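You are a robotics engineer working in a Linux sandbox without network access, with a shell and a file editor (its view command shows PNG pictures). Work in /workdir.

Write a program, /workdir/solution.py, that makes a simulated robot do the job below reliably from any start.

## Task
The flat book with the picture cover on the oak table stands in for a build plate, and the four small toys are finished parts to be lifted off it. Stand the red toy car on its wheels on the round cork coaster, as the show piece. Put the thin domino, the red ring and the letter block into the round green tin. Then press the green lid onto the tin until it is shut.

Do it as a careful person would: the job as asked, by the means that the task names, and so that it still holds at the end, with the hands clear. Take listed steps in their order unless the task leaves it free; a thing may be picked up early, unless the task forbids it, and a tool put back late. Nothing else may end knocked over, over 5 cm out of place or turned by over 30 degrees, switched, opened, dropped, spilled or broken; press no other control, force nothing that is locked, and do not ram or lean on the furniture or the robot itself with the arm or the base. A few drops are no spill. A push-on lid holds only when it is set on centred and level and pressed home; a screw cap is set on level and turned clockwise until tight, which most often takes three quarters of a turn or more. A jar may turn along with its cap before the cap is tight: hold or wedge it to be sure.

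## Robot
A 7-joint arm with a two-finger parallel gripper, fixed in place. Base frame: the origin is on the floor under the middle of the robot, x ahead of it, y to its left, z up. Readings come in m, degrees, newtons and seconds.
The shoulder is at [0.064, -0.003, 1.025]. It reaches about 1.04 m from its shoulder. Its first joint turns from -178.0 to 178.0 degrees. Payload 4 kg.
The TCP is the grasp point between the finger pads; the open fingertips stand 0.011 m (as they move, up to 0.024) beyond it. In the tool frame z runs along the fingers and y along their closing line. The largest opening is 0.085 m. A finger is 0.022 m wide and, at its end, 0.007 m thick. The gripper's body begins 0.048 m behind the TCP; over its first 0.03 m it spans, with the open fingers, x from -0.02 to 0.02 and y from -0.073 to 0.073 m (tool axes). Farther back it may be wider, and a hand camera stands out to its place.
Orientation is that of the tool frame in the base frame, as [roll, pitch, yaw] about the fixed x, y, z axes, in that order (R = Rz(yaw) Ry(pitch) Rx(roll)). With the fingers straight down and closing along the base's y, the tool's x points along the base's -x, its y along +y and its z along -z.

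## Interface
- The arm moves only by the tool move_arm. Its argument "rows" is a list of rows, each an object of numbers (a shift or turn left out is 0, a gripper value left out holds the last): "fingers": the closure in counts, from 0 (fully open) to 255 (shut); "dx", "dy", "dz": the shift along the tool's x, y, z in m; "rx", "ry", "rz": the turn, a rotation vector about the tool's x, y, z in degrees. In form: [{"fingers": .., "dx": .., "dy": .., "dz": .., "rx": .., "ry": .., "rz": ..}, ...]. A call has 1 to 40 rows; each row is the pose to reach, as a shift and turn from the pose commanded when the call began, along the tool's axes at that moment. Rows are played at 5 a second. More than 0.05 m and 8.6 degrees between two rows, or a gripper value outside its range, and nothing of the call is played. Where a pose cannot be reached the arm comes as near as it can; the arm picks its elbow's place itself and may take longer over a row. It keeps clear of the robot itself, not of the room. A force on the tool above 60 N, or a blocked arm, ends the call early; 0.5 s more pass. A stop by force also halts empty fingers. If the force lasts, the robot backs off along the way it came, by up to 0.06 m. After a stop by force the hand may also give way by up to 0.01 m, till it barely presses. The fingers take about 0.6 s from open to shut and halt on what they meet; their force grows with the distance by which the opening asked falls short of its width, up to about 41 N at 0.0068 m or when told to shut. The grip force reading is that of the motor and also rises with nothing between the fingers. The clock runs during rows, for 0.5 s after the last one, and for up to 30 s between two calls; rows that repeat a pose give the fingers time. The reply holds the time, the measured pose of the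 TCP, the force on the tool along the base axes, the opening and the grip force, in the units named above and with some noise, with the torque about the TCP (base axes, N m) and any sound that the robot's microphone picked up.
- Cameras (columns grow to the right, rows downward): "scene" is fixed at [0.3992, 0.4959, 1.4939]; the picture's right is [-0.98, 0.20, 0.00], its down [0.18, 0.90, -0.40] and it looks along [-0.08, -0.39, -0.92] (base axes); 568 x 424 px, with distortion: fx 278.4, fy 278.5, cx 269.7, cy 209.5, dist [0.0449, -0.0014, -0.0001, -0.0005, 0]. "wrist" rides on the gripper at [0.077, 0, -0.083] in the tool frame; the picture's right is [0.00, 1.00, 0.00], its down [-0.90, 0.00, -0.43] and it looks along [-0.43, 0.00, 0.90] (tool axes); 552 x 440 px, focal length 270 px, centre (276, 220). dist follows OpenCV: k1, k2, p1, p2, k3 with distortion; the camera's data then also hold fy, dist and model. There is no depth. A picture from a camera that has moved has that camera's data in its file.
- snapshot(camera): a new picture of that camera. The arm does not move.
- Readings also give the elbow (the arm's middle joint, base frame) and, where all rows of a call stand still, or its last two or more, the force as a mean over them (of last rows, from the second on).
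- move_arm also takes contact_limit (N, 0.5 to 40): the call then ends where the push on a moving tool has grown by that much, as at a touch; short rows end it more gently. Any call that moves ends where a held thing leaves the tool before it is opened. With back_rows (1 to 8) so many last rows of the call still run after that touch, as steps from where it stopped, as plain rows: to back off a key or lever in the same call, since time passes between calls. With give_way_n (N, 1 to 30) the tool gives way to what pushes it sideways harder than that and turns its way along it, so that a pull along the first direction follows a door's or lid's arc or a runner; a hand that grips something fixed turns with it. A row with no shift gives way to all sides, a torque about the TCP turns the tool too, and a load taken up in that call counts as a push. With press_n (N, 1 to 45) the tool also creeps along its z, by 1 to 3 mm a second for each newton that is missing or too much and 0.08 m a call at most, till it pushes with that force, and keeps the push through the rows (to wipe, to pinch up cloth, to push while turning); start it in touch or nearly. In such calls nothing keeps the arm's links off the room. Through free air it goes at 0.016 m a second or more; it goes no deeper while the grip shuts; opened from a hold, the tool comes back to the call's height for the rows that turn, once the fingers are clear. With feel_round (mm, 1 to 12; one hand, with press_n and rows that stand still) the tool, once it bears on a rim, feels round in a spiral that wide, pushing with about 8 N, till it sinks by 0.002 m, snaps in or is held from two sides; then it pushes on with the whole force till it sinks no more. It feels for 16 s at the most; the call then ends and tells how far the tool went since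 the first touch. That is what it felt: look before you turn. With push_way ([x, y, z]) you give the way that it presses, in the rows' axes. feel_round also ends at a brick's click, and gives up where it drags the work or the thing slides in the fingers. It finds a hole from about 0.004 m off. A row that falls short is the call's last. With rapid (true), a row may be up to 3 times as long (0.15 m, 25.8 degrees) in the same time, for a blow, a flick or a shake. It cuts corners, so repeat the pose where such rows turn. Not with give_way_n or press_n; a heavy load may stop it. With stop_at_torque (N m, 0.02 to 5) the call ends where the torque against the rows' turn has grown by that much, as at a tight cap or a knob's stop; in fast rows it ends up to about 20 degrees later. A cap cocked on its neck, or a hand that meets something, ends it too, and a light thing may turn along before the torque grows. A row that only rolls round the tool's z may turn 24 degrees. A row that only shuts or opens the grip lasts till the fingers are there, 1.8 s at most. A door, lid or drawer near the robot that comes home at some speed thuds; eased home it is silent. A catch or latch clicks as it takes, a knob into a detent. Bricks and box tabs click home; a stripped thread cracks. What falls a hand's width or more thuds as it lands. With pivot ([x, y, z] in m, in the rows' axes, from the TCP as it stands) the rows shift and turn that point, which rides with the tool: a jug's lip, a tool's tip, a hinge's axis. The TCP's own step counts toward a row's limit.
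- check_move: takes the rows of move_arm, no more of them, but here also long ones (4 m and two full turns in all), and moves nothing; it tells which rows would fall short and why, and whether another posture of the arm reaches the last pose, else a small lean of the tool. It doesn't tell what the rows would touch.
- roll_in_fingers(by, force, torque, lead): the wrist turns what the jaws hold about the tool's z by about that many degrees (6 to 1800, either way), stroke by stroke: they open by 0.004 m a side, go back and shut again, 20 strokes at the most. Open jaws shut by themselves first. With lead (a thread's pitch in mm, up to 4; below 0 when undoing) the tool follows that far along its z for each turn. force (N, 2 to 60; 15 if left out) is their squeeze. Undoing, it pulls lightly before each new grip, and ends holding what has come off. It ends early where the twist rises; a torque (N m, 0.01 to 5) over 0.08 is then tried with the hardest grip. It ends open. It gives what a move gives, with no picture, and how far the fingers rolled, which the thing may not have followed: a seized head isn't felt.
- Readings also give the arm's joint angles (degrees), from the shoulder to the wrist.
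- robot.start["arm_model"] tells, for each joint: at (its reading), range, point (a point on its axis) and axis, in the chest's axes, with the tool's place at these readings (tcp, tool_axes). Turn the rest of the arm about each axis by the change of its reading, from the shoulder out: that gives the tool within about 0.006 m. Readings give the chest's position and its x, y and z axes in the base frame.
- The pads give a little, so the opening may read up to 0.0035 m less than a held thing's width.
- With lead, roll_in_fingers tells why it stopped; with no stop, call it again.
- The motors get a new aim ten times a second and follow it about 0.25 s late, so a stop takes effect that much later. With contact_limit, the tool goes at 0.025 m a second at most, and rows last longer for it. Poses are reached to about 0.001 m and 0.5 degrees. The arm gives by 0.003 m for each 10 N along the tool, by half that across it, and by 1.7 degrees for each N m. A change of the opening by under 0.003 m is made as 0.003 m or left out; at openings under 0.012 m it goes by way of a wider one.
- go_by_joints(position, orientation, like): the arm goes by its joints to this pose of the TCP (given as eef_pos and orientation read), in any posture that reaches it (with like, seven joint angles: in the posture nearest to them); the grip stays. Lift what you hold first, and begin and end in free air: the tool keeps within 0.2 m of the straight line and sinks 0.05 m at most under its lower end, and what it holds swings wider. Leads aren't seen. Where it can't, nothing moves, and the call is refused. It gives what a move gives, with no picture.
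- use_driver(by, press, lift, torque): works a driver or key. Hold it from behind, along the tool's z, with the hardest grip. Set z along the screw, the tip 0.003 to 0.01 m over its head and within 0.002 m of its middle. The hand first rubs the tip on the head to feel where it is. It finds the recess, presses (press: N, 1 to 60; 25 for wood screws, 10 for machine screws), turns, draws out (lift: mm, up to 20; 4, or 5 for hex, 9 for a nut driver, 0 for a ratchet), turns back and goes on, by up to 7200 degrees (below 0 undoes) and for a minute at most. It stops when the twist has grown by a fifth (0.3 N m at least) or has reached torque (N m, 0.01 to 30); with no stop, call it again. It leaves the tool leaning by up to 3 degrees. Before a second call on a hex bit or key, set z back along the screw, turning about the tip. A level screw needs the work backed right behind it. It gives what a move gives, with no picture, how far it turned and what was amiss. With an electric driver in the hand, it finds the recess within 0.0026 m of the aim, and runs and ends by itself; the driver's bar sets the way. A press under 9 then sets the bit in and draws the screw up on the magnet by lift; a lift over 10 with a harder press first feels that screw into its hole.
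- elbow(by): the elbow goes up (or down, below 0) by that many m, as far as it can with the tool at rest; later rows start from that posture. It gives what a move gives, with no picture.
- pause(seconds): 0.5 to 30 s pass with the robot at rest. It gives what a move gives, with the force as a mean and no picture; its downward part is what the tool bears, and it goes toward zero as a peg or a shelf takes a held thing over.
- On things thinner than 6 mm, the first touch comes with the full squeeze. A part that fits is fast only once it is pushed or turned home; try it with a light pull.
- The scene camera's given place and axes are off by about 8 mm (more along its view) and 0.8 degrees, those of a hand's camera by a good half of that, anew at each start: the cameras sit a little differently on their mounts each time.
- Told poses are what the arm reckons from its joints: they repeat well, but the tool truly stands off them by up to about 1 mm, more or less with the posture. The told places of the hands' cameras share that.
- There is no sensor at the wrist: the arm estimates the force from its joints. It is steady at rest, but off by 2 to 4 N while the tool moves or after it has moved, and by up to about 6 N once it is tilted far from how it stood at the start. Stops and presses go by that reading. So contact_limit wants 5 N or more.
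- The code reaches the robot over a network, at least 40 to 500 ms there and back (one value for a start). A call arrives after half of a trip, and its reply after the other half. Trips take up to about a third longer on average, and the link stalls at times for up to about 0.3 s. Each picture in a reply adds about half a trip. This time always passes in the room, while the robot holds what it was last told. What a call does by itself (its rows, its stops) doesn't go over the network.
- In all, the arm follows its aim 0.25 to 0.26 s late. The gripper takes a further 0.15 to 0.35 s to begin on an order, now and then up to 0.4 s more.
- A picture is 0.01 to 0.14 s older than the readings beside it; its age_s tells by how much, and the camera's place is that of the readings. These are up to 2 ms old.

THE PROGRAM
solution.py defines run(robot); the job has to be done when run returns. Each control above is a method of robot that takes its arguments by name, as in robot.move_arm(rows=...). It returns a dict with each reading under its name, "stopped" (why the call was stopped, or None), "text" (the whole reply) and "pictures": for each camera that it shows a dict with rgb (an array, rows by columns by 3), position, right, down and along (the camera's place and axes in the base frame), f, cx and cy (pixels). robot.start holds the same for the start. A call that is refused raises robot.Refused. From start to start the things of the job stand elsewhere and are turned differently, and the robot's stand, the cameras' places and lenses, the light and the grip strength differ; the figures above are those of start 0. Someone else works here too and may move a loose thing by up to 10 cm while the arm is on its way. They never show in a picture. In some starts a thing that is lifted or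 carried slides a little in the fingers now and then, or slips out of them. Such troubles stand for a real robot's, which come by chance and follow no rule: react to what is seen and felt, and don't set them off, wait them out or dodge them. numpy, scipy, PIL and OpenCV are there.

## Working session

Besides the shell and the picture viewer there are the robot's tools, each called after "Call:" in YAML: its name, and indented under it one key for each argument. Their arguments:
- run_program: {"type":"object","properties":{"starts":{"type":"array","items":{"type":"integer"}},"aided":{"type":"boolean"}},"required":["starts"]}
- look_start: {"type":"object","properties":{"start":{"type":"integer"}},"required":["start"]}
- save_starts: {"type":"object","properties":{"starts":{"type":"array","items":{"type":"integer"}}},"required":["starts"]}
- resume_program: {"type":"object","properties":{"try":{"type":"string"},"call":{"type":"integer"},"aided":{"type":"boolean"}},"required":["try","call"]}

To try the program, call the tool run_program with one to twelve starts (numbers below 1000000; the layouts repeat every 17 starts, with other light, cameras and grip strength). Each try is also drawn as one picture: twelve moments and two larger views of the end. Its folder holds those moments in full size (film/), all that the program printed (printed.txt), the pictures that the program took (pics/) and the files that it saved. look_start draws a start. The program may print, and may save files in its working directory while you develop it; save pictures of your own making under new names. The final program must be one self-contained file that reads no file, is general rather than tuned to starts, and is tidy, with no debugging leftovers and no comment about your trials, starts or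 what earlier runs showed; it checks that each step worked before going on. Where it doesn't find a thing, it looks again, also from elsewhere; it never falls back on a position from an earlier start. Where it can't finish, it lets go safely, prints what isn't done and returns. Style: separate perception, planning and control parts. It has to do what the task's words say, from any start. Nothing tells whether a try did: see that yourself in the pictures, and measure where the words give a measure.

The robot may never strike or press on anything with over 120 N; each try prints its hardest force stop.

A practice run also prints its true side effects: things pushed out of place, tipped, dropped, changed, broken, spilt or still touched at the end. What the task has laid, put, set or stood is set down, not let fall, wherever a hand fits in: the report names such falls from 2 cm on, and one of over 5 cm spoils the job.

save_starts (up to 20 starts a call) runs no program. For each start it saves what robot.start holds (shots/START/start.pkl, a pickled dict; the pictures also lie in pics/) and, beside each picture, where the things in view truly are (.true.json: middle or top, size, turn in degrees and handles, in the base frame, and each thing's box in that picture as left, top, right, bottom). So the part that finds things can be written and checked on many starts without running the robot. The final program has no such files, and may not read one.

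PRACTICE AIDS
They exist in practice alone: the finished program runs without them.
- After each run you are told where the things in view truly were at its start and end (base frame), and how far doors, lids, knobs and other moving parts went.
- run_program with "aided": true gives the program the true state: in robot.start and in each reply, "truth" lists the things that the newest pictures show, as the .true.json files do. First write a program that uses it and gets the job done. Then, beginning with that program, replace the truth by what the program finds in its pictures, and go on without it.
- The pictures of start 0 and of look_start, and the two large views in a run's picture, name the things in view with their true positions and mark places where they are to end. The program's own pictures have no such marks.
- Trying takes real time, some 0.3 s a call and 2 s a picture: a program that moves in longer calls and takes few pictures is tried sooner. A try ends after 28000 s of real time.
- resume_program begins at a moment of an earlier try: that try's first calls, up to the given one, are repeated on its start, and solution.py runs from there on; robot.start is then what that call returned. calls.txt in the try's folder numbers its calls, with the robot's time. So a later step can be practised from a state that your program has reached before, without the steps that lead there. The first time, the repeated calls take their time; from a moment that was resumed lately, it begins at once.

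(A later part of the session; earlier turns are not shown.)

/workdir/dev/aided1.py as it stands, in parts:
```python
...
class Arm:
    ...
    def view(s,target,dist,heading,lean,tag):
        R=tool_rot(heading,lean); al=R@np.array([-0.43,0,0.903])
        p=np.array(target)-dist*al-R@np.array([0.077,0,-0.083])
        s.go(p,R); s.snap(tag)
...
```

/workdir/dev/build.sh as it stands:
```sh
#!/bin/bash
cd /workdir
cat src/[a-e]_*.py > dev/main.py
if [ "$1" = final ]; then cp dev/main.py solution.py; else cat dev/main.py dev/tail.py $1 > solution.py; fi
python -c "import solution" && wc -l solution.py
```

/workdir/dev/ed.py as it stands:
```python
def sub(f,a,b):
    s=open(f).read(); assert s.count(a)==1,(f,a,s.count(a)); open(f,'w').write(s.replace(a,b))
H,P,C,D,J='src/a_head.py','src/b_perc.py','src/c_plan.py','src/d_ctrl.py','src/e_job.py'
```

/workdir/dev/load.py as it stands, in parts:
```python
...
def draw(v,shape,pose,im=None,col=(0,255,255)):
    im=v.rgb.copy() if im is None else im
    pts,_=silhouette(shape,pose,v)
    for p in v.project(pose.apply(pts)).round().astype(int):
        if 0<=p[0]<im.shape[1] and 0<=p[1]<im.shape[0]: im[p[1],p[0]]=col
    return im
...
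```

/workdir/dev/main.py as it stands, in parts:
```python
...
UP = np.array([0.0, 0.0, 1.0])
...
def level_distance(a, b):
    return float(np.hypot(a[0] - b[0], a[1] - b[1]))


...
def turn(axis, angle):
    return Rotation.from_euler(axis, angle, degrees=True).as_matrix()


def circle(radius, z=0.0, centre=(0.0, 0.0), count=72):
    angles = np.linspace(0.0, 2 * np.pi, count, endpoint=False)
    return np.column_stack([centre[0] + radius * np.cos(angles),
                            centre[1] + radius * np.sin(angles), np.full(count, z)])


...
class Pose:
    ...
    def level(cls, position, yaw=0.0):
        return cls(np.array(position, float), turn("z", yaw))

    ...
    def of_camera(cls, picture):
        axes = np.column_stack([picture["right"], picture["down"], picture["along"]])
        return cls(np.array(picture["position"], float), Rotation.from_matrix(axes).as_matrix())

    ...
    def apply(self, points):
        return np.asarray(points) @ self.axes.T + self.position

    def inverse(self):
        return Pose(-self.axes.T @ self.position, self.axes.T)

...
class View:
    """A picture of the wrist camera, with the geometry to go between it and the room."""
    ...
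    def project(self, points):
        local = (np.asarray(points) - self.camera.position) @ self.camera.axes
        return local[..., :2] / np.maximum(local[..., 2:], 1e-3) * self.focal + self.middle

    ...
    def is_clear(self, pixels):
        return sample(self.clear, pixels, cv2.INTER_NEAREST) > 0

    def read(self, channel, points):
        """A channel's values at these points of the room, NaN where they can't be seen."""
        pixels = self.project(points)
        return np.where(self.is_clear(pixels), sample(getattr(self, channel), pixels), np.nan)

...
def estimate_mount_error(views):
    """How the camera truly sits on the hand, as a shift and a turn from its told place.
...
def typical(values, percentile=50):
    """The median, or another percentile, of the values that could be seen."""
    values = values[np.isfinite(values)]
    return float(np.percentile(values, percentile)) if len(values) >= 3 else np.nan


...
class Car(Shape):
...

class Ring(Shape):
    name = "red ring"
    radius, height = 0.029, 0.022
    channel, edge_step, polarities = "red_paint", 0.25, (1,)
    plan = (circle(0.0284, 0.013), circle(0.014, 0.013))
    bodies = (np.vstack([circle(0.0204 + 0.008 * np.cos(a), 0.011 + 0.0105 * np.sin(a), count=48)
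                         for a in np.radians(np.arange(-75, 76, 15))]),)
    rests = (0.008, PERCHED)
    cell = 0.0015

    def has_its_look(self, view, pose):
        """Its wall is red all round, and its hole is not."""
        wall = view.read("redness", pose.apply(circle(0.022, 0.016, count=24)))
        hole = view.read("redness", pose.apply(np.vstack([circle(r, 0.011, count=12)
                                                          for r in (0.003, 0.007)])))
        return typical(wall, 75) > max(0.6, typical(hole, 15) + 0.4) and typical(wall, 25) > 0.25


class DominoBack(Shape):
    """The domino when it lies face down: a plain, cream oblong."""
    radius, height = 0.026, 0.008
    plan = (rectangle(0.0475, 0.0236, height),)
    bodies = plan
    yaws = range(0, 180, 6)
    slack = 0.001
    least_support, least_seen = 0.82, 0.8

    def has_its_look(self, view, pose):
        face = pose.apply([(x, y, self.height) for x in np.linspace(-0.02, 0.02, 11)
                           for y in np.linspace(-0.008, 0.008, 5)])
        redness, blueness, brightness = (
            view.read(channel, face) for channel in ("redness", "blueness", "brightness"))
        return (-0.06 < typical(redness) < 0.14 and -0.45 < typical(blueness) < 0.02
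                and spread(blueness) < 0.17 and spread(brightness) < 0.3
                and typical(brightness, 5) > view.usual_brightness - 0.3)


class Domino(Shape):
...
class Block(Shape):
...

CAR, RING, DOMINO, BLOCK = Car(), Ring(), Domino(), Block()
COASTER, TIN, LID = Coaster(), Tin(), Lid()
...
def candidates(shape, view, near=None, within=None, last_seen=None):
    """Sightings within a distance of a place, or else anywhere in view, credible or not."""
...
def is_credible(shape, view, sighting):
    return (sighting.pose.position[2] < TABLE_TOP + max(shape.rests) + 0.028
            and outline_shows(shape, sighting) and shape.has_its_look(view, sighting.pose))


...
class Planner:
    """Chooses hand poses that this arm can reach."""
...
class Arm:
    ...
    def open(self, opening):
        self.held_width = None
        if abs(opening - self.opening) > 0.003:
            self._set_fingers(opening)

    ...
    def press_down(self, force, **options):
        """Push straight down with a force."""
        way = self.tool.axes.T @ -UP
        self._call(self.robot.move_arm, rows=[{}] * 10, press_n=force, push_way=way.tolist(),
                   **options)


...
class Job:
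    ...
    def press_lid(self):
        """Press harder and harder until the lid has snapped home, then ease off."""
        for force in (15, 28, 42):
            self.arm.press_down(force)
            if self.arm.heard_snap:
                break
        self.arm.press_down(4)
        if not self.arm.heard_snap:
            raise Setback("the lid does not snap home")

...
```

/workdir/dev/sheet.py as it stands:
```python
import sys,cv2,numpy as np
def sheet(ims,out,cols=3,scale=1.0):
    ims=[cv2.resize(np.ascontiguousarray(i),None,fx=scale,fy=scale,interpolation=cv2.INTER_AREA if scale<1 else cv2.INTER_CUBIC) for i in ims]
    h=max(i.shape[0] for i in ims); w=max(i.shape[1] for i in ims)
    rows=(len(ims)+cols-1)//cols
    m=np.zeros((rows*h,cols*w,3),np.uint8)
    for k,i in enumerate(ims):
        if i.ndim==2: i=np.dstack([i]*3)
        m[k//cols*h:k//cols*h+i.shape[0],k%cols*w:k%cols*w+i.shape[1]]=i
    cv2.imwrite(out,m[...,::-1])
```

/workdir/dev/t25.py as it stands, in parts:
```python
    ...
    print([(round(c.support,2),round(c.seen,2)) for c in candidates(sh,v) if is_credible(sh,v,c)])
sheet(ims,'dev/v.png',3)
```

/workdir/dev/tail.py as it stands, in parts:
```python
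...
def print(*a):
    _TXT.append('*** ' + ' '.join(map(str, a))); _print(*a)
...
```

```bash
cd /workdir && grep -n -A70 'shut_tin>locate:tin' runs/032_start104/log.txt | cut -c1-260 | head -110
```

```text
149: 207.2 shut_tin>locate:tin>look_from>reaches>travel n4  p=[0.4556, -0.1497, 0.9513] h=-20.9 t=15.1 F=[0.9, -0.6, 1.3] w=0.0853 
150:PIC 27 shut_tin>locate:tin>look_from
151-   find tin [0.4703, -0.1556, 0.76] yaw 0.2 tilt 0.0 err [0.3, -0.6, 0.5] tyaw -29.0 ttilt 0 (0.2s)
152- 210.2 shut_tin>pick:lid>measure:lid>locate:lid>look_from>reaches>travel n10  p=[0.738, 0.0594, 0.894] h=5.1 t=24.8 F=[0.2, -1.5, 1.3] w=0.0853 
153-PIC 28 shut_tin>pick:lid>measure:lid>locate:lid>look_from
154-   find lid [0.77, 0.0599, 0.7605] yaw -0.0 tilt 0.2 err [-0.0, -0.1, 0.5] tyaw 90.0 ttilt 0 (0.4s)
155- 212.2 shut_tin>pick:lid>measure:lid>travel n4  p=[0.7684, 0.0597, 0.8531] h=4.5 t=5.0 F=[-0.4, 0.0, 1.7] w=0.0853 
156-PIC 29 shut_tin>pick:lid>measure:lid
157-   find lid [0.7697, 0.06, 0.7606] yaw 0.3 tilt 0.4 err [-0.3, -0.0, 0.6] tyaw 90.0 ttilt 0 (0.3s)
158-   fit2 lid [0.7697, 0.0599, 0.7607] yaw -0.1 tilt 0.4  err [-0.3, -0.1, 0.7] tyaw 90.0 ttilt 0
159- 213.9 shut_tin>pick:lid n2  p=[0.7684, 0.06, 0.8533] h=4.5 t=5.0 F=[-0.4, 0.1, 1.8] w=0.0452 ['mean force: [-0.42, 0.04, 1.78]']
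160- 216.7 shut_tin>pick:lid>take_hold:lid>straddle n11 contact_limit=8 p=[0.7686, 0.0592, 0.8081] h=5.0 t=5.0 F=[-0.6, 0.3, 1.0] w=0.0452 
161- 218.5 shut_tin>pick:lid>take_hold:lid>straddle n6 contact_limit=5 p=[0.7682, 0.0591, 0.8038] h=4.9 t=5.2 F=[0.8, -1.1, 1.6] w=0.0452 
162-PIC 30 shut_tin>pick:lid>take_hold:lid>has_moved:lid
163-   find lid [0.7699, 0.0598, 0.7607] yaw -0.1 tilt 0.6 err [-0.1, -0.2, 0.7] tyaw 90.0 ttilt 0 (0.1s)
164- 221.0 shut_tin>pick:lid>take_hold:lid n2  p=[0.7684, 0.0595, 0.8042] h=4.9 t=5.2 F=[-0.2, 0.1, 3.8] w=0.0204 ['mean force: [0.22, 0.19, 2.59]']
165- 222.6 shut_tin>pick:lid n5  p=[0.7684, 0.0594, 0.8332] h=4.9 t=5.2 F=[0.6, -0.2, -0.6] w=0.0204 
166- 224.9 shut_tin>seat_lid>travel n5  p=[0.7677, 0.0598, 0.9064] h=4.9 t=5.2 F=[0.6, -0.1, 0.5] w=0.0204 
167- 229.1 shut_tin>seat_lid>travel n18  p=[0.4686, -0.155, 0.9088] h=-20.9 t=5.2 F=[1.8, 0.3, 0.0] w=0.0204 
168-PIC 31 shut_tin>seat_lid>regard_load
169-   fit1 lid [0.4697, -0.156, 0.8652] yaw -26.0 tilt 0.7 sup 1.00 seen 0.69 guess [0.4699, -0.1553, 0.8662] yaw -25.8 tilt 0.3 err [-0.3, -1.0, 1.2] tyaw 64.0 ttilt 0
170- 230.8 shut_tin>seat_lid>lower n5 contact_limit=8 p=[0.4701, -0.1541, 0.8896] h=-20.9 t=4.6 F=[-0.2, -2.3, 1.3] w=0.0204 
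171- 234.9 shut_tin>seat_lid>lower n36 contact_limit=5 p=[0.4693, -0.155, 0.8766] h=-20.9 t=4.6 F=[-0.4, -0.8, 3.3] w=0.0204 ["stopped in row 18: the force on the tool changed by as much as was asked; the commanded pose now lies on the row's line, as far along
172- 237.5 shut_tin>press_lid n10 press_n=15 p=[0.4691, -0.1548, 0.8755] h=-20.8 t=4.8 F=[-3.6, 0.6, 12.7] w=0.0204 ['mean force: [-3.55, 0.53, 12.71]', 'heard: snap']
173- 240.1 shut_tin>press_lid n10 press_n=4 p=[0.4701, -0.1548, 0.8766] h=-20.9 t=4.6 F=[0.1, -1.6, 2.9] w=0.0204 ['mean force: [-0.48, -1.25, 3.92]', 'heard: pop']
174-*** Setback: the lid does not snap home.
175- 241.8 recover n6  p=[0.4698, -0.1554, 0.8964] h=-20.8 t=4.6 F=[-0.1, 0.0, 1.3] w=0.0204 
176- 242.8 recover>travel n2  p=[0.47, -0.1555, 0.9067] h=-20.9 t=4.6 F=[-0.6, -2.0, 0.2] w=0.0204 
177- 247.0 recover>travel n18  p=[0.7672, 0.061, 0.9059] h=5.3 t=5.1 F=[0.5, -0.5, -0.3] w=0.0204 
178- 248.6 recover>travel n5  p=[0.7684, 0.0592, 0.8345] h=4.8 t=5.4 F=[0.5, -0.5, 1.8] w=0.0204 
179- 250.1 recover>lower n5 contact_limit=8 p=[0.7686, 0.059, 0.8179] h=4.7 t=4.8 F=[0.0, -1.6, -0.5] w=0.0204 
180- 254.5 recover>lower n35 contact_limit=5 p=[0.7682, 0.0601, 0.8041] h=4.8 t=5.2 F=[0.6, 0.1, 1.8] w=0.0204 ["stopped in row 19: the force on the tool changed by as much as was asked; the commanded pose now lies on the row's line, as far along as the tool g
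181- 255.9 recover>release:lid n2  p=[0.7683, 0.0601, 0.8041] h=4.8 t=5.2 F=[1.1, -0.4, 1.8] w=0.0464 ['mean force: [1.03, -0.31, 1.84]']
182- 257.1 recover>release:lid n3  p=[0.7687, 0.0599, 0.8334] h=4.8 t=5.2 F=[1.3, -0.7, 1.5] w=0.0464 
183- 258.6 recover n5  p=[0.7686, 0.0593, 0.9048] h=4.8 t=5.2 F=[0.5, -0.7, 1.2] w=0.0464 
184- 260.2 tin_is_shut n2  p=[0.7686, 0.0595, 0.9048] h=4.8 t=5.2 F=[0.5, -0.8, 1.2] w=0.0853 ['mean force: [0.49, -0.76, 1.21]']
185- 261.9 shut_tin>locate:lid>look_from>reaches>travel n4  p=[0.7363, 0.058, 0.8973] h=4.8 t=25.3 F=[0.1, -1.0, 1.4] w=0.0853 
186-PIC 32 shut_tin>locate:lid>look_from
187-   find lid [0.7698, 0.06, 0.7604] yaw 2.6 tilt 0.1 err [-0.2, -1.0, 0.4] tyaw 90.0 ttilt 0 (0.4s)
188: 264.9 shut_tin>locate:tin>look_from>reaches>travel n10  p=[0.4568, -0.1507, 0.954] h=-20.6 t=15.0 F=[0.3, -0.4, 1.2] w=0.0853 
189:PIC 33 shut_tin>locate:tin>look_from
190-   find tin [0.4714, -0.1558, 0.7599] yaw -1.9 tilt 0.0 err [0.4, -0.8, 0.4] tyaw -29.0 ttilt 0 (0.3s)
191- 268.1 shut_tin>pick:lid>measure:lid>locate:lid>look_from>reaches>travel n10  p=[0.7373, 0.0576, 0.8967] h=4.9 t=24.7 F=[1.6, 0.1, 2.6] w=0.0853 
192-PIC 34 shut_tin>pick:lid>measure:lid>locate:lid>look_from
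193-   find lid [0.7692, 0.0606, 0.7615] yaw -3.5 tilt 0.6 err [-0.8, -0.4, 1.5] tyaw 90.0 ttilt 0 (0.4s)
194- 270.0 shut_tin>pick:lid>measure:lid>travel n4  p=[0.7677, 0.0602, 0.8534] h=4.9 t=5.3 F=[0.5, -0.6, 0.4] w=0.0853 
195-PIC 35 shut_tin>pick:lid>measure:lid
196-   find lid [0.7697, 0.0603, 0.7606] yaw 0.7 tilt 0.3 err [-0.3, -0.7, 0.6] tyaw 90.0 ttilt 0 (0.1s)
197-   fit2 lid [0.7695, 0.0603, 0.7601] yaw 0.4 tilt 0.3  err [-0.5, -0.7, 0.1] tyaw 90.0 ttilt 0
198- 272.0 shut_tin>pick:lid n2  p=[0.7678, 0.0605, 0.8537] h=5.0 t=5.4 F=[0.5, -0.6, 0.5] w=0.0452 ['mean force: [0.5, -0.61, 0.48]']
199- 274.8 shut_tin>pick:lid>take_hold:lid>straddle n11 contact_limit=8 p=[0.7679, 0.0602, 0.8081] h=4.9 t=5.5 F=[-1.2, 0.2, 1.4] w=0.0452 
200- 276.7 shut_tin>pick:lid>take_hold:lid>straddle n7 contact_limit=5 p=[0.7679, 0.0599, 0.8029] h=4.9 t=5.0 F=[1.1, -1.8, 2.2] w=0.0452 
201-PIC 36 shut_tin>pick:lid>take_hold:lid>has_moved:lid
202-   find lid [0.7697, 0.0603, 0.7605] yaw -0.1 tilt 0.6 err [-0.3, -0.7, 0.5] tyaw 90.0 ttilt 0 (0.1s)
203- 278.4 shut_tin>pick:lid>take_hold:lid n2  p=[0.7678, 0.0598, 0.8032] h=4.8 t=5.0 F=[-0.6, -3.6, 2.1] w=0.0204 ['mean force: [0.86, -2.62, 2.49]']
204- 280.0 shut_tin>pick:lid n5  p=[0.7678, 0.0595, 0.8325] h=4.9 t=5.0 F=[0.8, -0.2, -0.3] w=0.0204 
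205- 281.5 shut_tin>seat_lid>travel n5  p=[0.7677, 0.0592, 0.9056] h=4.9 t=5.0 F=[1.6, -0.6, 2.1] w=0.0204 
206- 285.7 shut_tin>seat_lid>travel n18  p=[0.4704, -0.1538, 0.9096] h=-20.7 t=5.1 F=[1.3, -0.4, -0.6] w=0.0204 
207-PIC 37 shut_tin>seat_lid>regard_load
208-   fit1 lid [0.4717, -0.1552, 0.8671] yaw -25.5 tilt 0.7 sup 1.00 seen 0.69 guess [0.4715, -0.1545, 0.867] yaw -25.2 tilt 0.3 err [-0.3, -0.2, 1.1] tyaw 65.0 ttilt 0
209- 287.6 shut_tin>seat_lid>lower n6 contact_limit=8 p=[0.4698, -0.1548, 0.8886] h=-20.7 t=4.5 F=[1.5, -0.1, 0.3] w=0.0204 
210- 291.7 shut_tin>seat_lid>lower n36 contact_limit=5 p=[0.47, -0.1546, 0.8756] h=-20.7 t=4.8 F=[-0.2, -0.3, 2.1] w=0.0204 ["stopped in row 17: the force on the tool changed by as much as was asked; the commanded pose now lies on the row's line, as far along 
211- 294.3 shut_tin>press_lid n10 press_n=15 p=[0.4696, -0.1549, 0.8742] h=-20.7 t=4.4 F=[-3.5, 0.1, 13.0] w=0.0204 ['mean force: [-3.28, -0.05, 12.85]', 'heard: snap']
212- 296.9 shut_tin>press_lid n10 press_n=4 p=[0.4705, -0.1547, 0.8761] h=-20.7 t=4.3 F=[1.4, 0.3, 1.5] w=0.0204 ['mean force: [-0.05, 0.1, 3.67]', 'heard: pop']
213-*** Setback: the lid does not snap home.
214- 298.6 recover n6  p=[0.47, -0.1554, 0.8956] h=-20.7 t=4.3 F=[-0.6, -1.5, -0.5] w=0.0204 
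215- 299.6 recover>travel n2  p=[0.4697, -0.1553, 0.9064] h=-20.6 t=4.3 F=[1.9, -0.5, -1.1] w=0.0204 
216- 303.8 recover>travel n18  p=[0.7698, 0.0583, 0.9057] h=4.5 t=5.2 F=[1.5, -0.4, 1.2] w=0.0204 
217- 305.4 recover>travel n5  p=[0.7674, 0.0598, 0.8334] h=4.5 t=5.1 F=[0.5, -0.7, 1.2] w=0.0204 
218- 306.9 recover>lower n5 contact_limit=8 p=[0.7676, 0.06, 0.817] h=5.0 t=5.0 F=[0.6, -0.9, 0.9] w=0.0204 
219- 311.2 recover>lower n35 contact_limit=5 p=[0.768, 0.0599, 0.8033] h=5.0 t=4.7 F=[0.0, -1.6, 3.0] w=0.0204 ["stopped in row 19: the force on the tool changed by as much as was asked; the commanded pose now lies on the row's line, as far along as the tool g
220- 312.6 recover>release:lid n2  p=[0.768, 0.0599, 0.8033] h=5.0 t=4.7 F=[1.0, -1.5, 2.9] w=0.046 ['mean force: [0.87, -1.48, 3.02]']
221- 313.8 recover>release:lid n3  p=[0.7673, 0.059, 0.833] h=5.0 t=4.7 F=[-0.7, -1.1, 2.1] w=0.046 
222- 315.4 recover n5  p=[0.7675, 0.0598, 0.9046] h=5.0 t=4.8 F=[0.4, -0.6, 0.9] w=0.0464 
223- 316.7 tin_is_shut n2  p=[0.7676, 0.0599, 0.9042] h=5.0 t=4.8 F=[1.0, -1.3, 0.7] w=0.0853 ['mean force: [0.83, -1.01, 0.72]']
224- 318.4 shut_tin>locate:lid>look_from>reaches>travel n4  p=[0.7363, 0.0568, 0.8969] h=4.7 t=24.9 F=[0.9, -0.1, 2.1] w=0.0853 
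225-PIC 38 shut_tin>locate:lid>look_from
226-   find lid [0.7699, 0.0605, 0.7618] yaw 0.8 tilt 0.8 err [-0.1, 0.5, 1.8] tyaw 90.0 ttilt 0 (0.4s)
227: 321.5 shut_tin>locate:tin>look_from>reaches>travel n10  p=[0.4573, -0.1513, 0.952] h=-20.4 t=15.2 F=[-1.4, -2.5, 1.6] w=0.0853 
228:PIC 39 shut_tin>locate:tin>look_from
229-   find tin [0.4721, -0.156, 0.7599] yaw -4.6 tilt 0.0 err [0.1, -1.0, 0.4] tyaw -29.0 ttilt 0 (0.2s)
230- 324.6 shut_tin>pick:lid>measure:lid>locate:lid>look_from>reaches>travel n10  p=[0.738, 0.057, 0.897] h=4.8 t=24.9 F=[-0.6, -0.8, 1.4] w=0.0853 
231-PIC 40 shut_tin>pick:lid>measure:lid>locate:lid>look_from
232-   find lid [0.7696, 0.06, 0.7606] yaw -2.3 tilt 0.3 err [-0.4, -0.0, 0.6] tyaw 90.0 ttilt 0 (0.4s)
233- 326.6 shut_tin>pick:lid>measure:lid>travel n4  p=[0.7684, 0.0598, 0.8538] h=4.6 t=4.9 F=[0.2, -1.1, 1.5] w=0.0853 
234-PIC 41 shut_tin>pick:lid>measure:lid
235-   find lid [0.7698, 0.0601, 0.7603] yaw 0.9 tilt 0.3 err [-0.2, 0.1, 0.3] tyaw 90.0 ttilt 0 (0.2s)
236-   fit2 lid [0.7697, 0.06, 0.76] yaw 0.6 tilt 0.3  err [-0.3, -0.0, 0.0] tyaw 90.0 ttilt 0
237- 328.6 shut_tin>pick:lid n2  p=[0.7682, 0.0601, 0.8536] h=4.7 t=4.9 F=[0.2, -1.1, 1.7] w=0.0452 ['mean force: [0.21, -1.1, 1.66]']
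238- 331.4 shut_tin>pick:lid>take_hold:lid>straddle n11 contact_limit=8 p=[0.7683, 0.0597, 0.8076] h=4.6 t=5.1 F=[0.8, -0.7, 2.8] w=0.0452 
239- 333.1 shut_tin>pick:lid>take_hold:lid>straddle n6 contact_limit=5 p=[0.7684, 0.0597, 0.8026] h=5.1 t=5.1 F=[0.1, -1.6, 1.7] w=0.0452 
240-PIC 42 shut_tin>pick:lid>take_hold:lid>has_moved:lid
241-   find lid [0.7698, 0.0597, 0.7607] yaw 0.3 tilt 0.6 err [-0.2, -0.3, 0.7] tyaw 90.0 ttilt 0 (0.1s)
242- 335.4 shut_tin>pick:lid>take_hold:lid n2  p=[0.7684, 0.0601, 0.8031] h=5.1 t=5.1 F=[-0.3, -2.2, 1.5] w=0.0204 ['mean force: [-0.35, -2.36, 1.89]']
243- 336.9 shut_tin>pick:lid n5  p=[0.7688, 0.0598, 0.8328] h=5.1 t=5.1 F=[0.5, -1.4, 0.1] w=0.0204 
244- 338.5 shut_tin>seat_lid>travel n5  p=[0.768, 0.0598, 0.9061] h=5.1 t=5.1 F=[2.3, -1.7, -0.2] w=0.0204 
245- 342.7 shut_tin>seat_lid>travel n18  p=[0.4703, -0.155, 0.9092] h=-20.9 t=5.2 F=[0.8, -1.2, 0.4] w=0.0204 
246-PIC 43 shut_tin>seat_lid>regard_load
247-   fit1 lid [0.4712, -0.1562, 0.8668] yaw -25.5 tilt 0.8 sup 1.00 seen 0.69 guess [0.4715, -0.1556, 0.8666] yaw -25.1 tilt 0.3 err [-0.8, -0.2, 0.8] tyaw 64.0 ttilt 0
248- 343.8 shut_tin>seat_lid>lower n2  p=[0.4717, -0.1551, 0.9097] h=-20.9 t=4.7 F=[1.2, -1.1, -0.8] w=0.0204 
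249- 345.6 shut_tin>seat_lid>lower n6 contact_limit=8 p=[0.4718, -0.1551, 0.8875] h=-20.6 t=4.3 F=[0.1, -1.5, 0.5] w=0.0204 
250- 349.4 shut_tin>seat_lid>lower n35 contact_limit=5 p=[0.4714, -0.1555, 0.8757] h=-20.5 t=4.6 F=[-0.6, -0.9, 2.4] w=0.0204 ["stopped in row 16: the force on the tool changed by as much as was asked; the commanded pose now lies on the row's line, as far alon
251- 352.0 shut_tin>press_lid n10 press_n=15 p=[0.4711, -0.1551, 0.8744] h=-20.5 t=4.6 F=[-3.9, 0.0, 13.8] w=0.0204 ['mean force: [-3.67, -0.17, 12.75]', 'heard: snap']
252- 354.6 shut_tin>press_lid n10 press_n=4 p=[0.4711, -0.1551, 0.8744] h=-20.5 t=4.5 F=[-0.9, -1.6, 2.8] w=0.0204 ['mean force: [-1.05, -1.5, 3.44]']
253- 355.9 shut_tin>release:lid n2  p=[0.4711, -0.1551, 0.8744] h=-20.5 t=4.5 F=[-0.3, -2.0, 2.8] w=0.046 ['mean force: [-0.44, -1.87, 2.82]']
254- 357.3 shut_tin>release:lid n4  p=[0.4715, -0.1554, 0.9342] h=-20.5 t=4.6 F=[-0.3, 0.7, 1.1] w=0.0464 
255- 358.7 tin_is_shut n2  p=[0.4716, -0.1554, 0.9341] h=-20.5 t=4.1 F=[0.1, 0.1, 1.6] w=0.0853 ['mean force: [0.01, 0.2, 1.55]']
256- 359.9 tin_is_shut>locate:lid>look_from>reaches>travel n3  p=[0.4573, -0.1497, 0.9726] h=-20.6 t=15.2 F=[0.7, -0.1, 0.6] w=0.0853 
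257-PIC 44 tin_is_shut>locate:lid>look_from
258-   find lid [0.4724, -0.1562, 0.8307] yaw 0.5 tilt 1.5 err [0.4, -0.2, -0.3] tyaw 65.0 ttilt 0 (0.3s)
```

```bash
cd /workdir && grep -n 'stand_car' runs/032_start112/log.txt | grep -v PIC | cut -c1-330 | head -48
```

```text
23:  48.4 stand_car>pick:car>measure:car>locate:car>look_from>reaches>travel n15  p=[0.3727, 0.2192, 0.9375] h=35.1 t=10.2 F=[-3.3, -0.1, 1.5] w=0.0851 
26:  52.9 stand_car>pick:car>measure:car>travel n13  p=[0.3794, 0.2156, 0.8793] h=90.3 t=39.8 F=[0.4, 0.3, 2.2] w=0.0851 
27:  54.0 stand_car>pick:car>measure:car>travel n2  p=[0.3785, 0.2156, 0.8726] h=90.3 t=40.2 F=[-0.9, -1.5, 1.6] w=0.0851 
31:  56.5 stand_car>pick:car n2  p=[0.3786, 0.2155, 0.8726] h=90.3 t=40.2 F=[-0.9, -1.6, 1.6] w=0.0704 ['mean force: [-0.81, -1.64, 1.67]']
32:  57.6 stand_car>pick:car>travel n2  p=[0.3808, 0.2151, 0.8726] h=90.3 t=39.7 F=[-2.1, 0.3, 3.3] w=0.0704 
33:  60.3 stand_car>pick:car>take_hold:car>straddle n10 contact_limit=8 p=[0.3791, 0.2146, 0.8276] h=90.4 t=40.2 F=[-1.5, -0.2, 1.0] w=0.0701 
34:  62.1 stand_car>pick:car>take_hold:car>straddle n6 contact_limit=5 p=[0.3801, 0.2153, 0.8234] h=90.4 t=39.8 F=[-2.1, 1.5, 1.0] w=0.0701 
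37:  64.8 stand_car>pick:car>take_hold:car n2  p=[0.3806, 0.2155, 0.8229] h=90.8 t=39.8 F=[-0.9, 1.1, 1.3] w=0.036 ['mean force: [-0.98, 1.31, 1.24]']
38:  67.0 stand_car>pick:car n5  p=[0.38, 0.2159, 0.8526] h=90.7 t=39.8 F=[1.6, -1.3, -0.9] w=0.0339 
39:  68.0 stand_car>approach:coaster>travel n2  p=[0.3801, 0.2156, 0.8734] h=90.7 t=39.9 F=[-1.9, 0.6, 1.2] w=0.0339 
40:  72.5 stand_car>approach:coaster>travel n19  p=[0.4253, 0.5949, 0.8733] h=73.7 t=40.0 F=[-1.9, 1.1, 0.5] w=0.0339 
41:  73.5 stand_car>approach:coaster>travel n2  p=[0.4262, 0.5947, 0.8636] h=73.3 t=40.1 F=[0.1, 0.3, -1.3] w=0.0339 
44:  76.0 stand_car>travel n7  p=[0.4567, 0.6996, 0.8596] h=73.3 t=40.0 F=[0.1, -1.2, -0.5] w=0.0339 
45:  77.0 stand_car>travel n2  p=[0.4576, 0.7004, 0.8388] h=73.3 t=39.9 F=[0.0, -0.5, 0.6] w=0.0339 
49:  78.8 stand_car>lower n4 contact_limit=8 p=[0.4575, 0.7031, 0.8382] h=73.6 t=40.2 F=[1.0, -0.6, 0.8] w=0.0339 ["stopped in row 4: the force on the tool changed by as much as was asked; the commanded pose now lies on the row's line, as far along as the tool got"]
68: 105.9 stand_car>pick:car>measure:car>locate:car>look_from>reaches>travel n2  p=[0.4446, 0.6802, 0.8846] h=60.7 t=24.8 F=[-2.7, -1.3, -0.2] w=0.0851 
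69: 109.2 stand_car>pick:car>measure:car>locate:car>look_from>reaches>travel n13  p=[0.378, 0.2221, 0.9474] h=34.9 t=10.0 F=[0.3, -0.9, -0.6] w=0.0851 
72: 113.8 stand_car>pick:car>measure:car>travel n13  p=[0.3811, 0.2154, 0.8799] h=91.5 t=40.1 F=[1.5, 0.0, 2.0] w=0.0851 
73: 114.8 stand_car>pick:car>measure:car>travel n2  p=[0.3809, 0.2164, 0.8713] h=91.4 t=40.1 F=[-1.3, 0.2, 1.1] w=0.0851 
77: 117.3 stand_car>pick:car n2  p=[0.381, 0.2164, 0.8715] h=90.9 t=39.8 F=[0.2, 0.2, 1.6] w=0.0704 ['mean force: [-0.18, 0.21, 1.48]']
78: 118.3 stand_car>pick:car>travel n2  p=[0.3816, 0.2153, 0.8723] h=91.4 t=40.1 F=[1.1, 1.0, 1.0] w=0.0704 
79: 121.0 stand_car>pick:car>take_hold:car>straddle n10 contact_limit=8 p=[0.3816, 0.2148, 0.8277] h=91.4 t=40.1 F=[-0.3, 0.8, 2.0] w=0.0704 
80: 123.1 stand_car>pick:car>take_hold:car>straddle n7 contact_limit=5 p=[0.3814, 0.2153, 0.8224] h=91.5 t=39.8 F=[-0.7, 0.3, -0.1] w=0.0704 
83: 125.5 stand_car>pick:car>take_hold:car n2  p=[0.3815, 0.2152, 0.8224] h=91.5 t=39.8 F=[-0.7, 0.6, 0.1] w=0.036 ['mean force: [-0.57, 0.53, 0.09]']
84: 127.2 stand_car>pick:car n5  p=[0.3816, 0.2153, 0.8528] h=91.4 t=39.8 F=[0.1, 0.7, -1.2] w=0.036 
85: 128.2 stand_car>approach:coaster>travel n2  p=[0.3817, 0.2154, 0.8729] h=91.4 t=39.8 F=[1.7, -0.2, -0.5] w=0.036 
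86: 132.7 stand_car>approach:coaster>travel n19  p=[0.427, 0.5956, 0.8743] h=73.0 t=40.0 F=[1.1, 0.7, 1.6] w=0.036 
87: 133.8 stand_car>approach:coaster>travel n2  p=[0.4263, 0.5957, 0.8636] h=73.5 t=39.9 F=[1.2, 0.4, -0.1] w=0.036 
90: 136.0 stand_car>travel n6  p=[0.4573, 0.6996, 0.859] h=73.6 t=40.3 F=[0.2, -0.2, -1.2] w=0.036 
91: 137.1 stand_car>travel n2  p=[0.4573, 0.7002, 0.8394] h=73.1 t=39.9 F=[-2.0, -0.9, -0.7] w=0.036 
95: 138.8 stand_car>lower n4 contact_limit=8 p=[0.4571, 0.7008, 0.8263] h=73.7 t=39.9 F=[0.1, 1.9, -1.9] w=0.036 
96: 142.9 stand_car>lower n35 contact_limit=5 p=[0.4571, 0.701, 0.8134] h=73.7 t=39.9 F=[0.0, -0.1, 2.7] w=0.036 ["stopped in row 17: the force on the tool changed by as much as was asked; the commanded pose now lies on the row's line, as far along as the tool got"]
97: 144.6 stand_car>release:car n2  p=[0.4571, 0.7009, 0.8132] h=73.6 t=40.2 F=[-0.2, 1.9, 1.7] w=0.0611 ['mean force: [-0.19, 1.48, 2.25]']
98: 146.0 stand_car>release:car n4  p=[0.4575, 0.7008, 0.8741] h=73.6 t=39.9 F=[0.1, -0.5, 3.2] w=0.0611 
```

```bash
cd /workdir && python - <<'E'
import glob,re
import numpy as np
rows=[]
for f in sorted(glob.glob('runs/*/log.txt')):
    L=open(f).read().split('\n')
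    for i,l in enumerate(L):
        if 'press_n=4 ' in l:
            def pz(s): return [float(x) for x in re.search(r'p=\[(.*?)\]',s).group(1).split(',')]
            def mf(s):
                m=re.search(r'mean force: \[(.*?)\]',s); return [float(x) for x in m.group(1).split(',')] if m else None
            a,b=pz(L[i-1]),pz(l)
            rows.append((f.split('/')[1],re.search(r'press_n=(\d+)',L[i-1]).group(1),round((b[2]-a[2])*1000,1),mf(L[i-1]),mf(l),'pop' in l))
print(len(rows), 'pops', sum(r[5] for r in rows))
from collections import Counter
print(Counter(r[1] for r in rows))
print('dz', np.percentile([r[2] for r in rows],[0,10,50,90,97,100]))
for r in rows:
    if r[5] or r[2]>0.7: print(r)
E
grep -h 'heard.*pop' runs/*/log.txt | cut -c1-220 | head
```

```text
 348.5 shut_tin n4  p=[0.4193, -0.194, 0.8771] h=-28.3 t=1.0 F=[1.1, 0.8, 0.6] w=0.0205 ['heard: pop']
 240.1 shut_tin>press_lid n10 press_n=4 p=[0.4701, -0.1548, 0.8766] h=-20.9 t=4.6 F=[0.1, -1.6, 2.9] w=0.0204 ['mean force: [-0.48, -1.25, 3.92]', 'heard: pop']
 296.9 shut_tin>press_lid n10 press_n=4 p=[0.4705, -0.1547, 0.8761] h=-20.7 t=4.3 F=[1.4, 0.3, 1.5] w=0.0204 ['mean force: [-0.05, 0.1, 3.67]', 'heard: pop']Traceback (most recent call last):
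  File "<stdin>", line 12, in <module>
AttributeError: 'NoneType' object has no attribute 'group'
```

```bash
cd /workdir && python - <<'E'
import glob,re
import numpy as np
rows=[]
for f in sorted(glob.glob('runs/*/log.txt')):
    L=open(f).read().split('\n')
    for i,l in enumerate(L):
        if 'press_n=4 ' in l and 'press_n' in L[i-1] and 'press_lid' in l:
            def pz(s): return [float(x) for x in re.search(r'p=\[(.*?)\]',s).group(1).split(',')]
            def mf(s):
                m=re.search(r'mean force: \[(.*?)\]',s); return [float(x) for x in m.group(1).split(',')] if m else None
            a,b=pz(L[i-1]),pz(l)
            rows.append((f.split('/')[1],re.search(r'press_n=(\d+)',L[i-1]).group(1),round((b[2]-a[2])*1000,1),mf(L[i-1]),mf(l),'pop' in l))
print(len(rows), 'pops', sum(r[5] for r in rows))
from collections import Counter
print(Counter(r[1] for r in rows))
print('dz', np.percentile([r[2] for r in rows],[0,10,50,90,97,100]))
for r in rows:
    if r[5] or r[2]>0.3: print(r)
E
grep -l 'heard.*pop' runs/*/log.txt; grep -h -B6 -A3 'shut_tin n4 .*pop' runs/*/log.txt | cut -c1-250
```

```text
32 pops 2
Counter({'15': 31, '42': 1})
dz [-0.5    0.     0.     0.1    1.156  1.9  ]
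('032_start104', '15', 1.1, [-3.55, 0.53, 12.71], [-0.48, -1.25, 3.92], True)
('032_start104', '15', 1.9, [-3.28, -0.05, 12.85], [-0.05, 0.1, 3.67], True)
('032_start110', '15', 0.5, [-4.23, 0.23, 13.13], [-1.77, -0.64, 3.61], False)
runs/006_start0/log.txt
runs/032_start104/log.txt
 335.3 shut_tin>lower n2  p=[0.4206, -0.1933, 0.9073] h=-28.7 t=0.7 F=[-0.3, 1.5, 0.6] w=0.0205 
 337.1 shut_tin>lower n5 contact_limit=8 p=[0.42, -0.1943, 0.8889] h=-28.2 t=0.7 F=[0.9, 0.4, 2.6] w=0.0205 
 341.1 shut_tin>lower n23 contact_limit=5 p=[0.4198, -0.1935, 0.8767] h=-28.3 t=1.0 F=[-1.5, 1.1, 0.9] w=0.0205 ["stopped in row 17: the force on the tool changed by as much as was asked; the commanded pose now lies on the row's line, as far along as
 343.9 shut_tin><genexpr> n10 press_n=15 p=[0.4199, -0.1936, 0.8738] h=-28.3 t=1.1 F=[-2.4, 3.0, 13.2] w=0.0205 ['mean force: [-2.39, 2.93, 11.97]', 'heard: snap']
 345.4 shut_tin n4  p=[0.42, -0.1937, 0.8738] h=-28.3 t=1.2 F=[-0.6, 2.5, 6.4] w=0.0205 
 346.9 shut_tin n4  p=[0.4201, -0.1937, 0.8738] h=-28.3 t=1.1 F=[1.2, 1.7, 2.4] w=0.0205 
 348.5 shut_tin n4  p=[0.4193, -0.194, 0.8771] h=-28.3 t=1.0 F=[1.1, 0.8, 0.6] w=0.0205 ['heard: pop']
 350.2 shut_tin>release:lid n2  p=[0.4193, -0.194, 0.8772] h=-28.3 t=1.0 F=[0.8, 0.3, 1.8] w=0.0464 ['mean force: [0.93, 0.59, 1.36]']
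 351.8 shut_tin>release:lid n4  p=[0.419, -0.1937, 0.9373] h=-28.3 t=0.9 F=[-0.8, -0.6, 0.2] w=0.0464 
 353.3 tin_is_shut n2  p=[0.419, -0.1937, 0.9371] h=-28.3 t=1.0 F=[-0.8, -0.6, 0.1] w=0.0851 ['mean force: [-0.8, -0.61, 0.12]']
```

```bash
cd /workdir && cat dev/load.py dev/replay.py && python - <<'E'
import sys
sys.path.insert(0,'dev')
from ed import *
sub(J,"""        \"\"\"Press harder and harder until the lid has snapped home, then ease off.\"\"\"""",
"""        \"\"\"Press ever harder until the lid snaps home; ease off, but not so far as to lift it.\"\"\"""")
sub(J,"self.arm.press_down(4)","self.arm.press_down(10)")
sub(P,'''class Ring(Shape):
    name = "red ring"
    radius, height = 0.029, 0.022
    channel, edge_step, polarities = "red_paint", 0.25, (1,)
    plan = (circle(0.0284, 0.013), circle(0.014, 0.013))
    bodies = (np.vstack([circle(0.0204 + 0.008 * np.cos(a), 0.011 + 0.0105 * np.sin(a), count=48)
                         for a in np.radians(np.arange(-75, 76, 15))]),)
''','''class Ring(Shape):
    name = "red ring"
    radius, height = 0.029, 0.022
    channel, edge_step, polarities = "red_paint", 0.25, (1,)
    plan = (circle(0.0284, 0.013), circle(0.014, 0.013))
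    bodies = (np.vstack([circle(0.0204 + 0.008 * np.cos(a), 0.011 + 0.0105 * np.sin(a), count=48)
                         for a in np.radians(np.arange(-75, 76, 15))]),)
''')
sub(P,'''class DominoBack(Shape):''','''class RingOnEdge(Ring):
    """The ring when it has landed on its edge and stands like a wheel."""
    height = 0.056
    bodies = (Pose(np.array([0.0, 0.011, 0.0275]), turn("x", 90)).apply(Ring.bodies[0]),)
    plan = (bodies[0] * [1, 1.2, 0] + 0.0275 * UP,)
    yaws = range(0, 180, 10)
    rests = (0.004,)
    slack = 0.001
    least_support, least_seen = 0.75, 0.7

    def has_its_look(self, view, pose):
        """Its tread is red."""
        tread = [(0.027 * np.sin(a), y, 0.0275 + 0.027 * np.cos(a))
                 for a in np.radians(np.arange(-60, 61, 10)) for y in (-0.003, 0.003)]
        return typical(view.read("redness", pose.apply(tread)), 30) > 0.6


class DominoBack(Shape):''')
sub(P,'''CAR, RING, DOMINO, BLOCK = Car(), Ring(), Domino(), Block()''','''CAR, RING, RING_ON_EDGE, DOMINO, BLOCK = Car(), Ring(), RingOnEdge(), Domino(), Block()''')
E
dev/build.sh; python -c "
import json;print(json.load(open('runs/031_start104/pics/133_wrist.json')))"; ls runs/031_start104/pics/*.png | wc -l
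```

```text
import pickle,sys,glob,time,types,os
sys.path.insert(0,'dev')
import numpy as np
np.set_printoptions(suppress=True,linewidth=200,precision=4)
src=''.join(open(f).read() for f in sorted(glob.glob('src/[a-e]_*.py')))
open('dev/main.py','w').write(src)
from main import *
from sheet import sheet
NAMES={'toy car':CAR,'red ring':RING,'domino':DOMINO,'letter block':BLOCK,'coaster':COASTER,'games tin':TIN,'lid':LID}
def tool_of(s): return Pose(np.array(s['eef_pos']),Rotation.from_euler('xyz',s['orientation'],degrees=True).as_matrix())
def view_of(l,m): return View(l['pictures']['wrist'],tool_of(l['state']),l['state']['width'],m)
def truth_of(l):
    T={}
    for t in l.get('truth',[]):
        if t['name'] in NAMES and 'size' in t and not(t['name']=='lid' and t['size'][0]<0.19):
            sh=NAMES[t['name']]; top=t['foot_top_z'][1]
            z=t['centre'][2]-{'toy car':0.036,'red ring':0.011}.get(t['name'],sh.height/2)
            T[sh]=(Pose.level([t['centre'][0],t['centre'][1],z],t['yaw']),t['tilt'])
    return T
def draw(v,shape,pose,im=None,col=(0,255,255)):
    im=v.rgb.copy() if im is None else im
    pts,_=silhouette(shape,pose,v)
    for p in v.project(pose.apply(pts)).round().astype(int):
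        if 0<=p[0]<im.shape[1] and 0<=p[1]<im.shape[0]: im[p[1],p[0]]=col
    return im
def load_log(run):
    f=run if run.endswith('.pkl') else sorted(glob.glob(f'runs/*{run}/log.pkl'))[-1]
    L=pickle.load(open(f,'rb'))
    for l in L:
        for p in l['pictures'].values():
            if p['rgb'].ndim<3: p['rgb']=cv2.imdecode(p['rgb'],1)
    return L
from load import *
from multiprocessing import Pool
def work(f):
    L=load_log(f); last={}; out=[]; TT={}
    for i,l in enumerate(L):
        T=truth_of(l); TT.update(T)
        for n,near,w,p in l.get('finds',[]):
            sh=[s for s in NAMES.values() if s.name==n][0]
            if 'survey' not in l['tag'] and sh in (RING,DOMINO,BLOCK,CAR,LID) and sh in TT:
                v=view_of(l,l['mount']); t=time.time(); q=find(sh,[v],near,w,last.get(sh))
                e=lambda P:None if P is None else (round(1000*level_distance(P.position,TT[sh][0].position),1),round(1000*(P.position[2]-TT[sh][0].position[2])))
                out.append((f[5:-8],i,l['tag'][-30:],n,e(p and Pose(*p)),e(q),time.time()-t))
            if p: last[sh]=Pose(*p)
    return out
if __name__=='__main__':
    R=sum(Pool(2).map(work,sorted(glob.glob(f'runs/{sys.argv[1]}/log.pkl'))),[])
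    print(len(R),'max time',max(r[6] for r in R))
    for n in sorted({r[3] for r in R}):
        for k in (4,5):
            e=np.array([r[k] for r in R if r[3]==n and r[k]]); print(n,k,len(e),np.percentile(abs(e),[50,95,100],axis=0).T.ravel())
    for r in R:
        if (r[4] is None)!=(r[5] is None) or r[5] and (r[5][0]>5 or abs(r[5][1])>9): print(*r[:6])
1593 solution.py
{'position': [0.5505, 0.2145, 1.007], 'right': [0.3975, -0.9177, -0.0004], 'down': [-0.9175, -0.3974, 0.0104], 'along': [-0.0096, -0.0038, -1.0], 'f': 269.6, 'cx': 276.0, 'cy': 220.0, 'age_s': 0.113}
178
```

```bash
cd /workdir && cat > dev/edge.py <<'E'
from load import *
import json
from PIL import Image
st=pickle.load(open(sorted(glob.glob('shots/*/start.pkl'))[0],'rb'))
cam=Planner(st).camera
def views_of(run):
    V=[]
    for f in sorted(glob.glob(f'runs/{run}/pics/*_wrist.png')):
        p=json.load(open(f[:-3]+'json')); p['rgb']=np.array(Image.open(f).convert('RGB'))
        V.append((f.split('/')[-1][:-10],p))
    V.sort(key=lambda v:int(v[0]))
    return V
def mk(p,m): return View(p,Pose.of_camera(p)@cam.inverse(),0.085,m)
if __name__=='__main__':
    V=views_of('031_start104')
    print([v[0] for v in V[:40]])
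    m,n=estimate_mount_error([mk(p,np.zeros(6)) for _,p in V[1:7]]); print(m,n)
    true=Pose.level([0.576,-0.072,0.76],164)
    ims=[]
    for name,p in V[25:62]:
        v=mk(p,m); px=v.project([true.position+0.028*UP])[0]
        vis=v.is_clear(px[None])[0]
        t=time.time(); C=candidates(RING_ON_EDGE,v)
        good=[c for c in C if level_distance(c.pose.position,true.position)<0.02]
        print(name,'vis',vis,px.round(), [(((c.pose.position-true.position)*1000).round(1).tolist(),round(c.pose.yaw),round(c.support,2),round(c.seen,2),bool(is_credible(RING_ON_EDGE,v,c))) for c in good],
              'others',[(round(c.support,2),bool(is_credible(RING_ON_EDGE,v,c))) for c in C if c not in good])
        if vis and len(ims)<18:
            im=draw(v,RING_ON_EDGE,good[0].pose) if good else v.rgb.copy()
            im=np.pad(im,((60,60),(60,60),(0,0)))[int(px[1]):int(px[1])+120,int(px[0]):int(px[0])+120]
            im=cv2.resize(im,None,fx=2,fy=2,interpolation=cv2.INTER_NEAREST); cv2.putText(im,name,(3,14),0,0.5,(255,255,0),1); ims.append(im)
    sheet(ims,'dev/v.png',6)
E
python dev/edge.py
```

```text
['000', '003', '005', '008', '011', '013', '020', '023', '026', '033', '040', '043', '052', '055', '057', '065', '072', '075', '077', '081', '083', '089', '096', '106', '114', '116', '119', '124', '133', '136', '138', '140', '146', '155', '157', '159', '162', '164', '166', '168']
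[ 0.0013 -0.0014  0.002  -0.0038  0.001  -0.0059] 356
116 vis False [674. 463.] [] others [(0.3, False), (0.25, False), (0.22, False)]
119 vis False [638. 429.] [] others [(0.57, False), (0.02, False), (0.32, False)]
124 vis False [721. 506.] [] others [(0.67, False), (0.17, False), (0.21, False)]
133 vis False [611. 332.] [] others [(0.37, False), (0.0, False), (0.08, False)]
136 vis True [149. 134.] [] others []
138 vis False [646. 387.] [] others [(0.28, False), (0.03, False), (0.0, False)]
140 vis False [461. 463.] [] others [(0.27, False), (0.27, False), (0.15, False)]
146 vis False [499. 539.] [] others [(0.45, False), (0.21, False), (0.5, False)]
155 vis True [259.  98.] [([2.0, 0.5, -3.8], 163, 0.84, np.float64(1.0), True)] others [(0.0, False), (0.0, False)]
157 vis True [324. 148.] [([-0.2, 0.7, -0.4], 163, 0.7, np.float64(1.0), False)] others [(0.04, False), (0.04, False)]
159 vis True [199. 151.] [([0.4, 1.3, -2.2], 163, 0.92, np.float64(1.0), True)] others [(0.05, False), (0.03, False)]
162 vis False [261.  -8.] [([-10.4, -10.2, 2.0], 110, 0.43, np.float64(0.53), False), ([-0.4, 0.3, -1.9], 159, 0.97, np.float64(0.41), False)] others [(0.4, False)]
164 vis True [371. 141.] [([-0.6, 0.0, -0.5], 164, 0.95, np.float64(1.0), True), ([-3.8, 16.2, 5.9], 43, 0.25, np.float64(1.0), False)] others [(0.0, False)]
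166 vis True [155. 146.] [([0.2, 0.7, -0.7], 162, 0.81, np.float64(1.0), True)] others [(0.0, False), (0.02, False)]
168 vis True [303.  82.] [([-0.2, 0.4, -1.8], 163, 1.0, np.float64(1.0), True)] others [(0.0, False), (0.0, False)]
170 vis True [ 77. 121.] [([4.0, 6.8, -0.2], 128, 0.33, np.float64(1.0), False), ([-18.6, -5.4, 4.0], 120, 0.04, np.float64(1.0), False)] others [(0.03, False)]
172 vis True [515. 149.] [([-1.6, 3.8, 2.7], 165, 0.92, np.float64(0.95), True), ([-12.2, 10.3, 4.2], 104, 0.06, np.float64(1.0), False), ([-1.4, 3.2, 2.0], 165, 0.92, np.float64(0.96), True)] others []
175 vis True [298. 344.] [([-1.6, 0.3, -1.7], 165, 0.89, np.float64(1.0), True)] others [(0.0, False), (0.0, False)]
177 vis False [101. 375.] [] others [(0.48, False), (0.48, False), (0.55, False)]
179 vis False [490. 397.] [] others []
181 vis False [619. 276.] [] others [(0.24, False), (0.17, False), (0.18, False)]
183 vis False [622. 397.] [] others []
186 vis False [639. 525.] [] others [(0.37, False), (0.31, False), (0.3, False)]
188 vis False [721. 708.] [] others [(0.17, False), (0.16, False), (0.03, False)]
191 vis True [258.  99.] [([2.8, 0.1, -4.8], 163, 0.89, np.float64(1.0), True)] others [(0.0, False), (0.0, False)]
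197 vis True [321. 149.] [([-0.5, 0.5, 0.3], 164, 0.72, np.float64(1.0), False)] others [(0.02, False), (0.02, False)]
199 vis True [200. 150.] [([0.4, 1.4, -2.2], 163, 0.94, np.float64(1.0), True)] others [(0.05, False), (0.17, False)]
201 vis False [260.  -9.] [([-12.8, -11.2, 3.2], 102, 0.41, np.float64(0.55), False)] others [(0.42, False), (0.0, False)]
203 vis True [370. 142.] [([-0.5, 0.3, -0.3], 164, 0.92, np.float64(1.0), True), ([12.9, 10.7, 1.5], 90, 0.28, np.float64(1.0), False)] others [(0.0, False)]
205 vis True [154. 144.] [([0.3, 1.2, -0.6], 162, 0.83, np.float64(1.0), True)] others [(0.0, False), (0.0, False)]
208 vis True [304.  82.] [([-0.4, -0.1, -1.4], 163, 1.0, np.float64(1.0), True)] others [(0.0, False), (0.0, False)]
210 vis True [ 76. 122.] [([4.6, 7.0, -0.7], 126, 0.34, np.float64(1.0), False), ([-17.1, -5.2, 4.0], 120, 0.04, np.float64(1.0), False)] others [(0.03, False)]
212 vis True [516. 150.] [([5.0, 12.3, 0.9], 130, 0.26, np.float64(1.0), False), ([-6.8, -8.7, 1.9], 124, 0.25, np.float64(0.83), False), ([-7.4, -4.2, 10.4], 106, 0.05, np.float64(0.79), False)] others []
214 vis True [297. 344.] [([-1.4, 0.1, -1.8], 164, 0.89, np.float64(1.0), True), ([-1.4, 0.1, -1.7], 164, 0.89, np.float64(1.0), True)] others [(0.0, False)]
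216 vis False [101. 374.] [] others [(0.51, False), (0.48, False), (0.55, False)]
218 vis False [491. 398.] [] others []
221 vis False [618. 274.] [] others [(0.14, False), (0.22, False), (0.23, False)]
```

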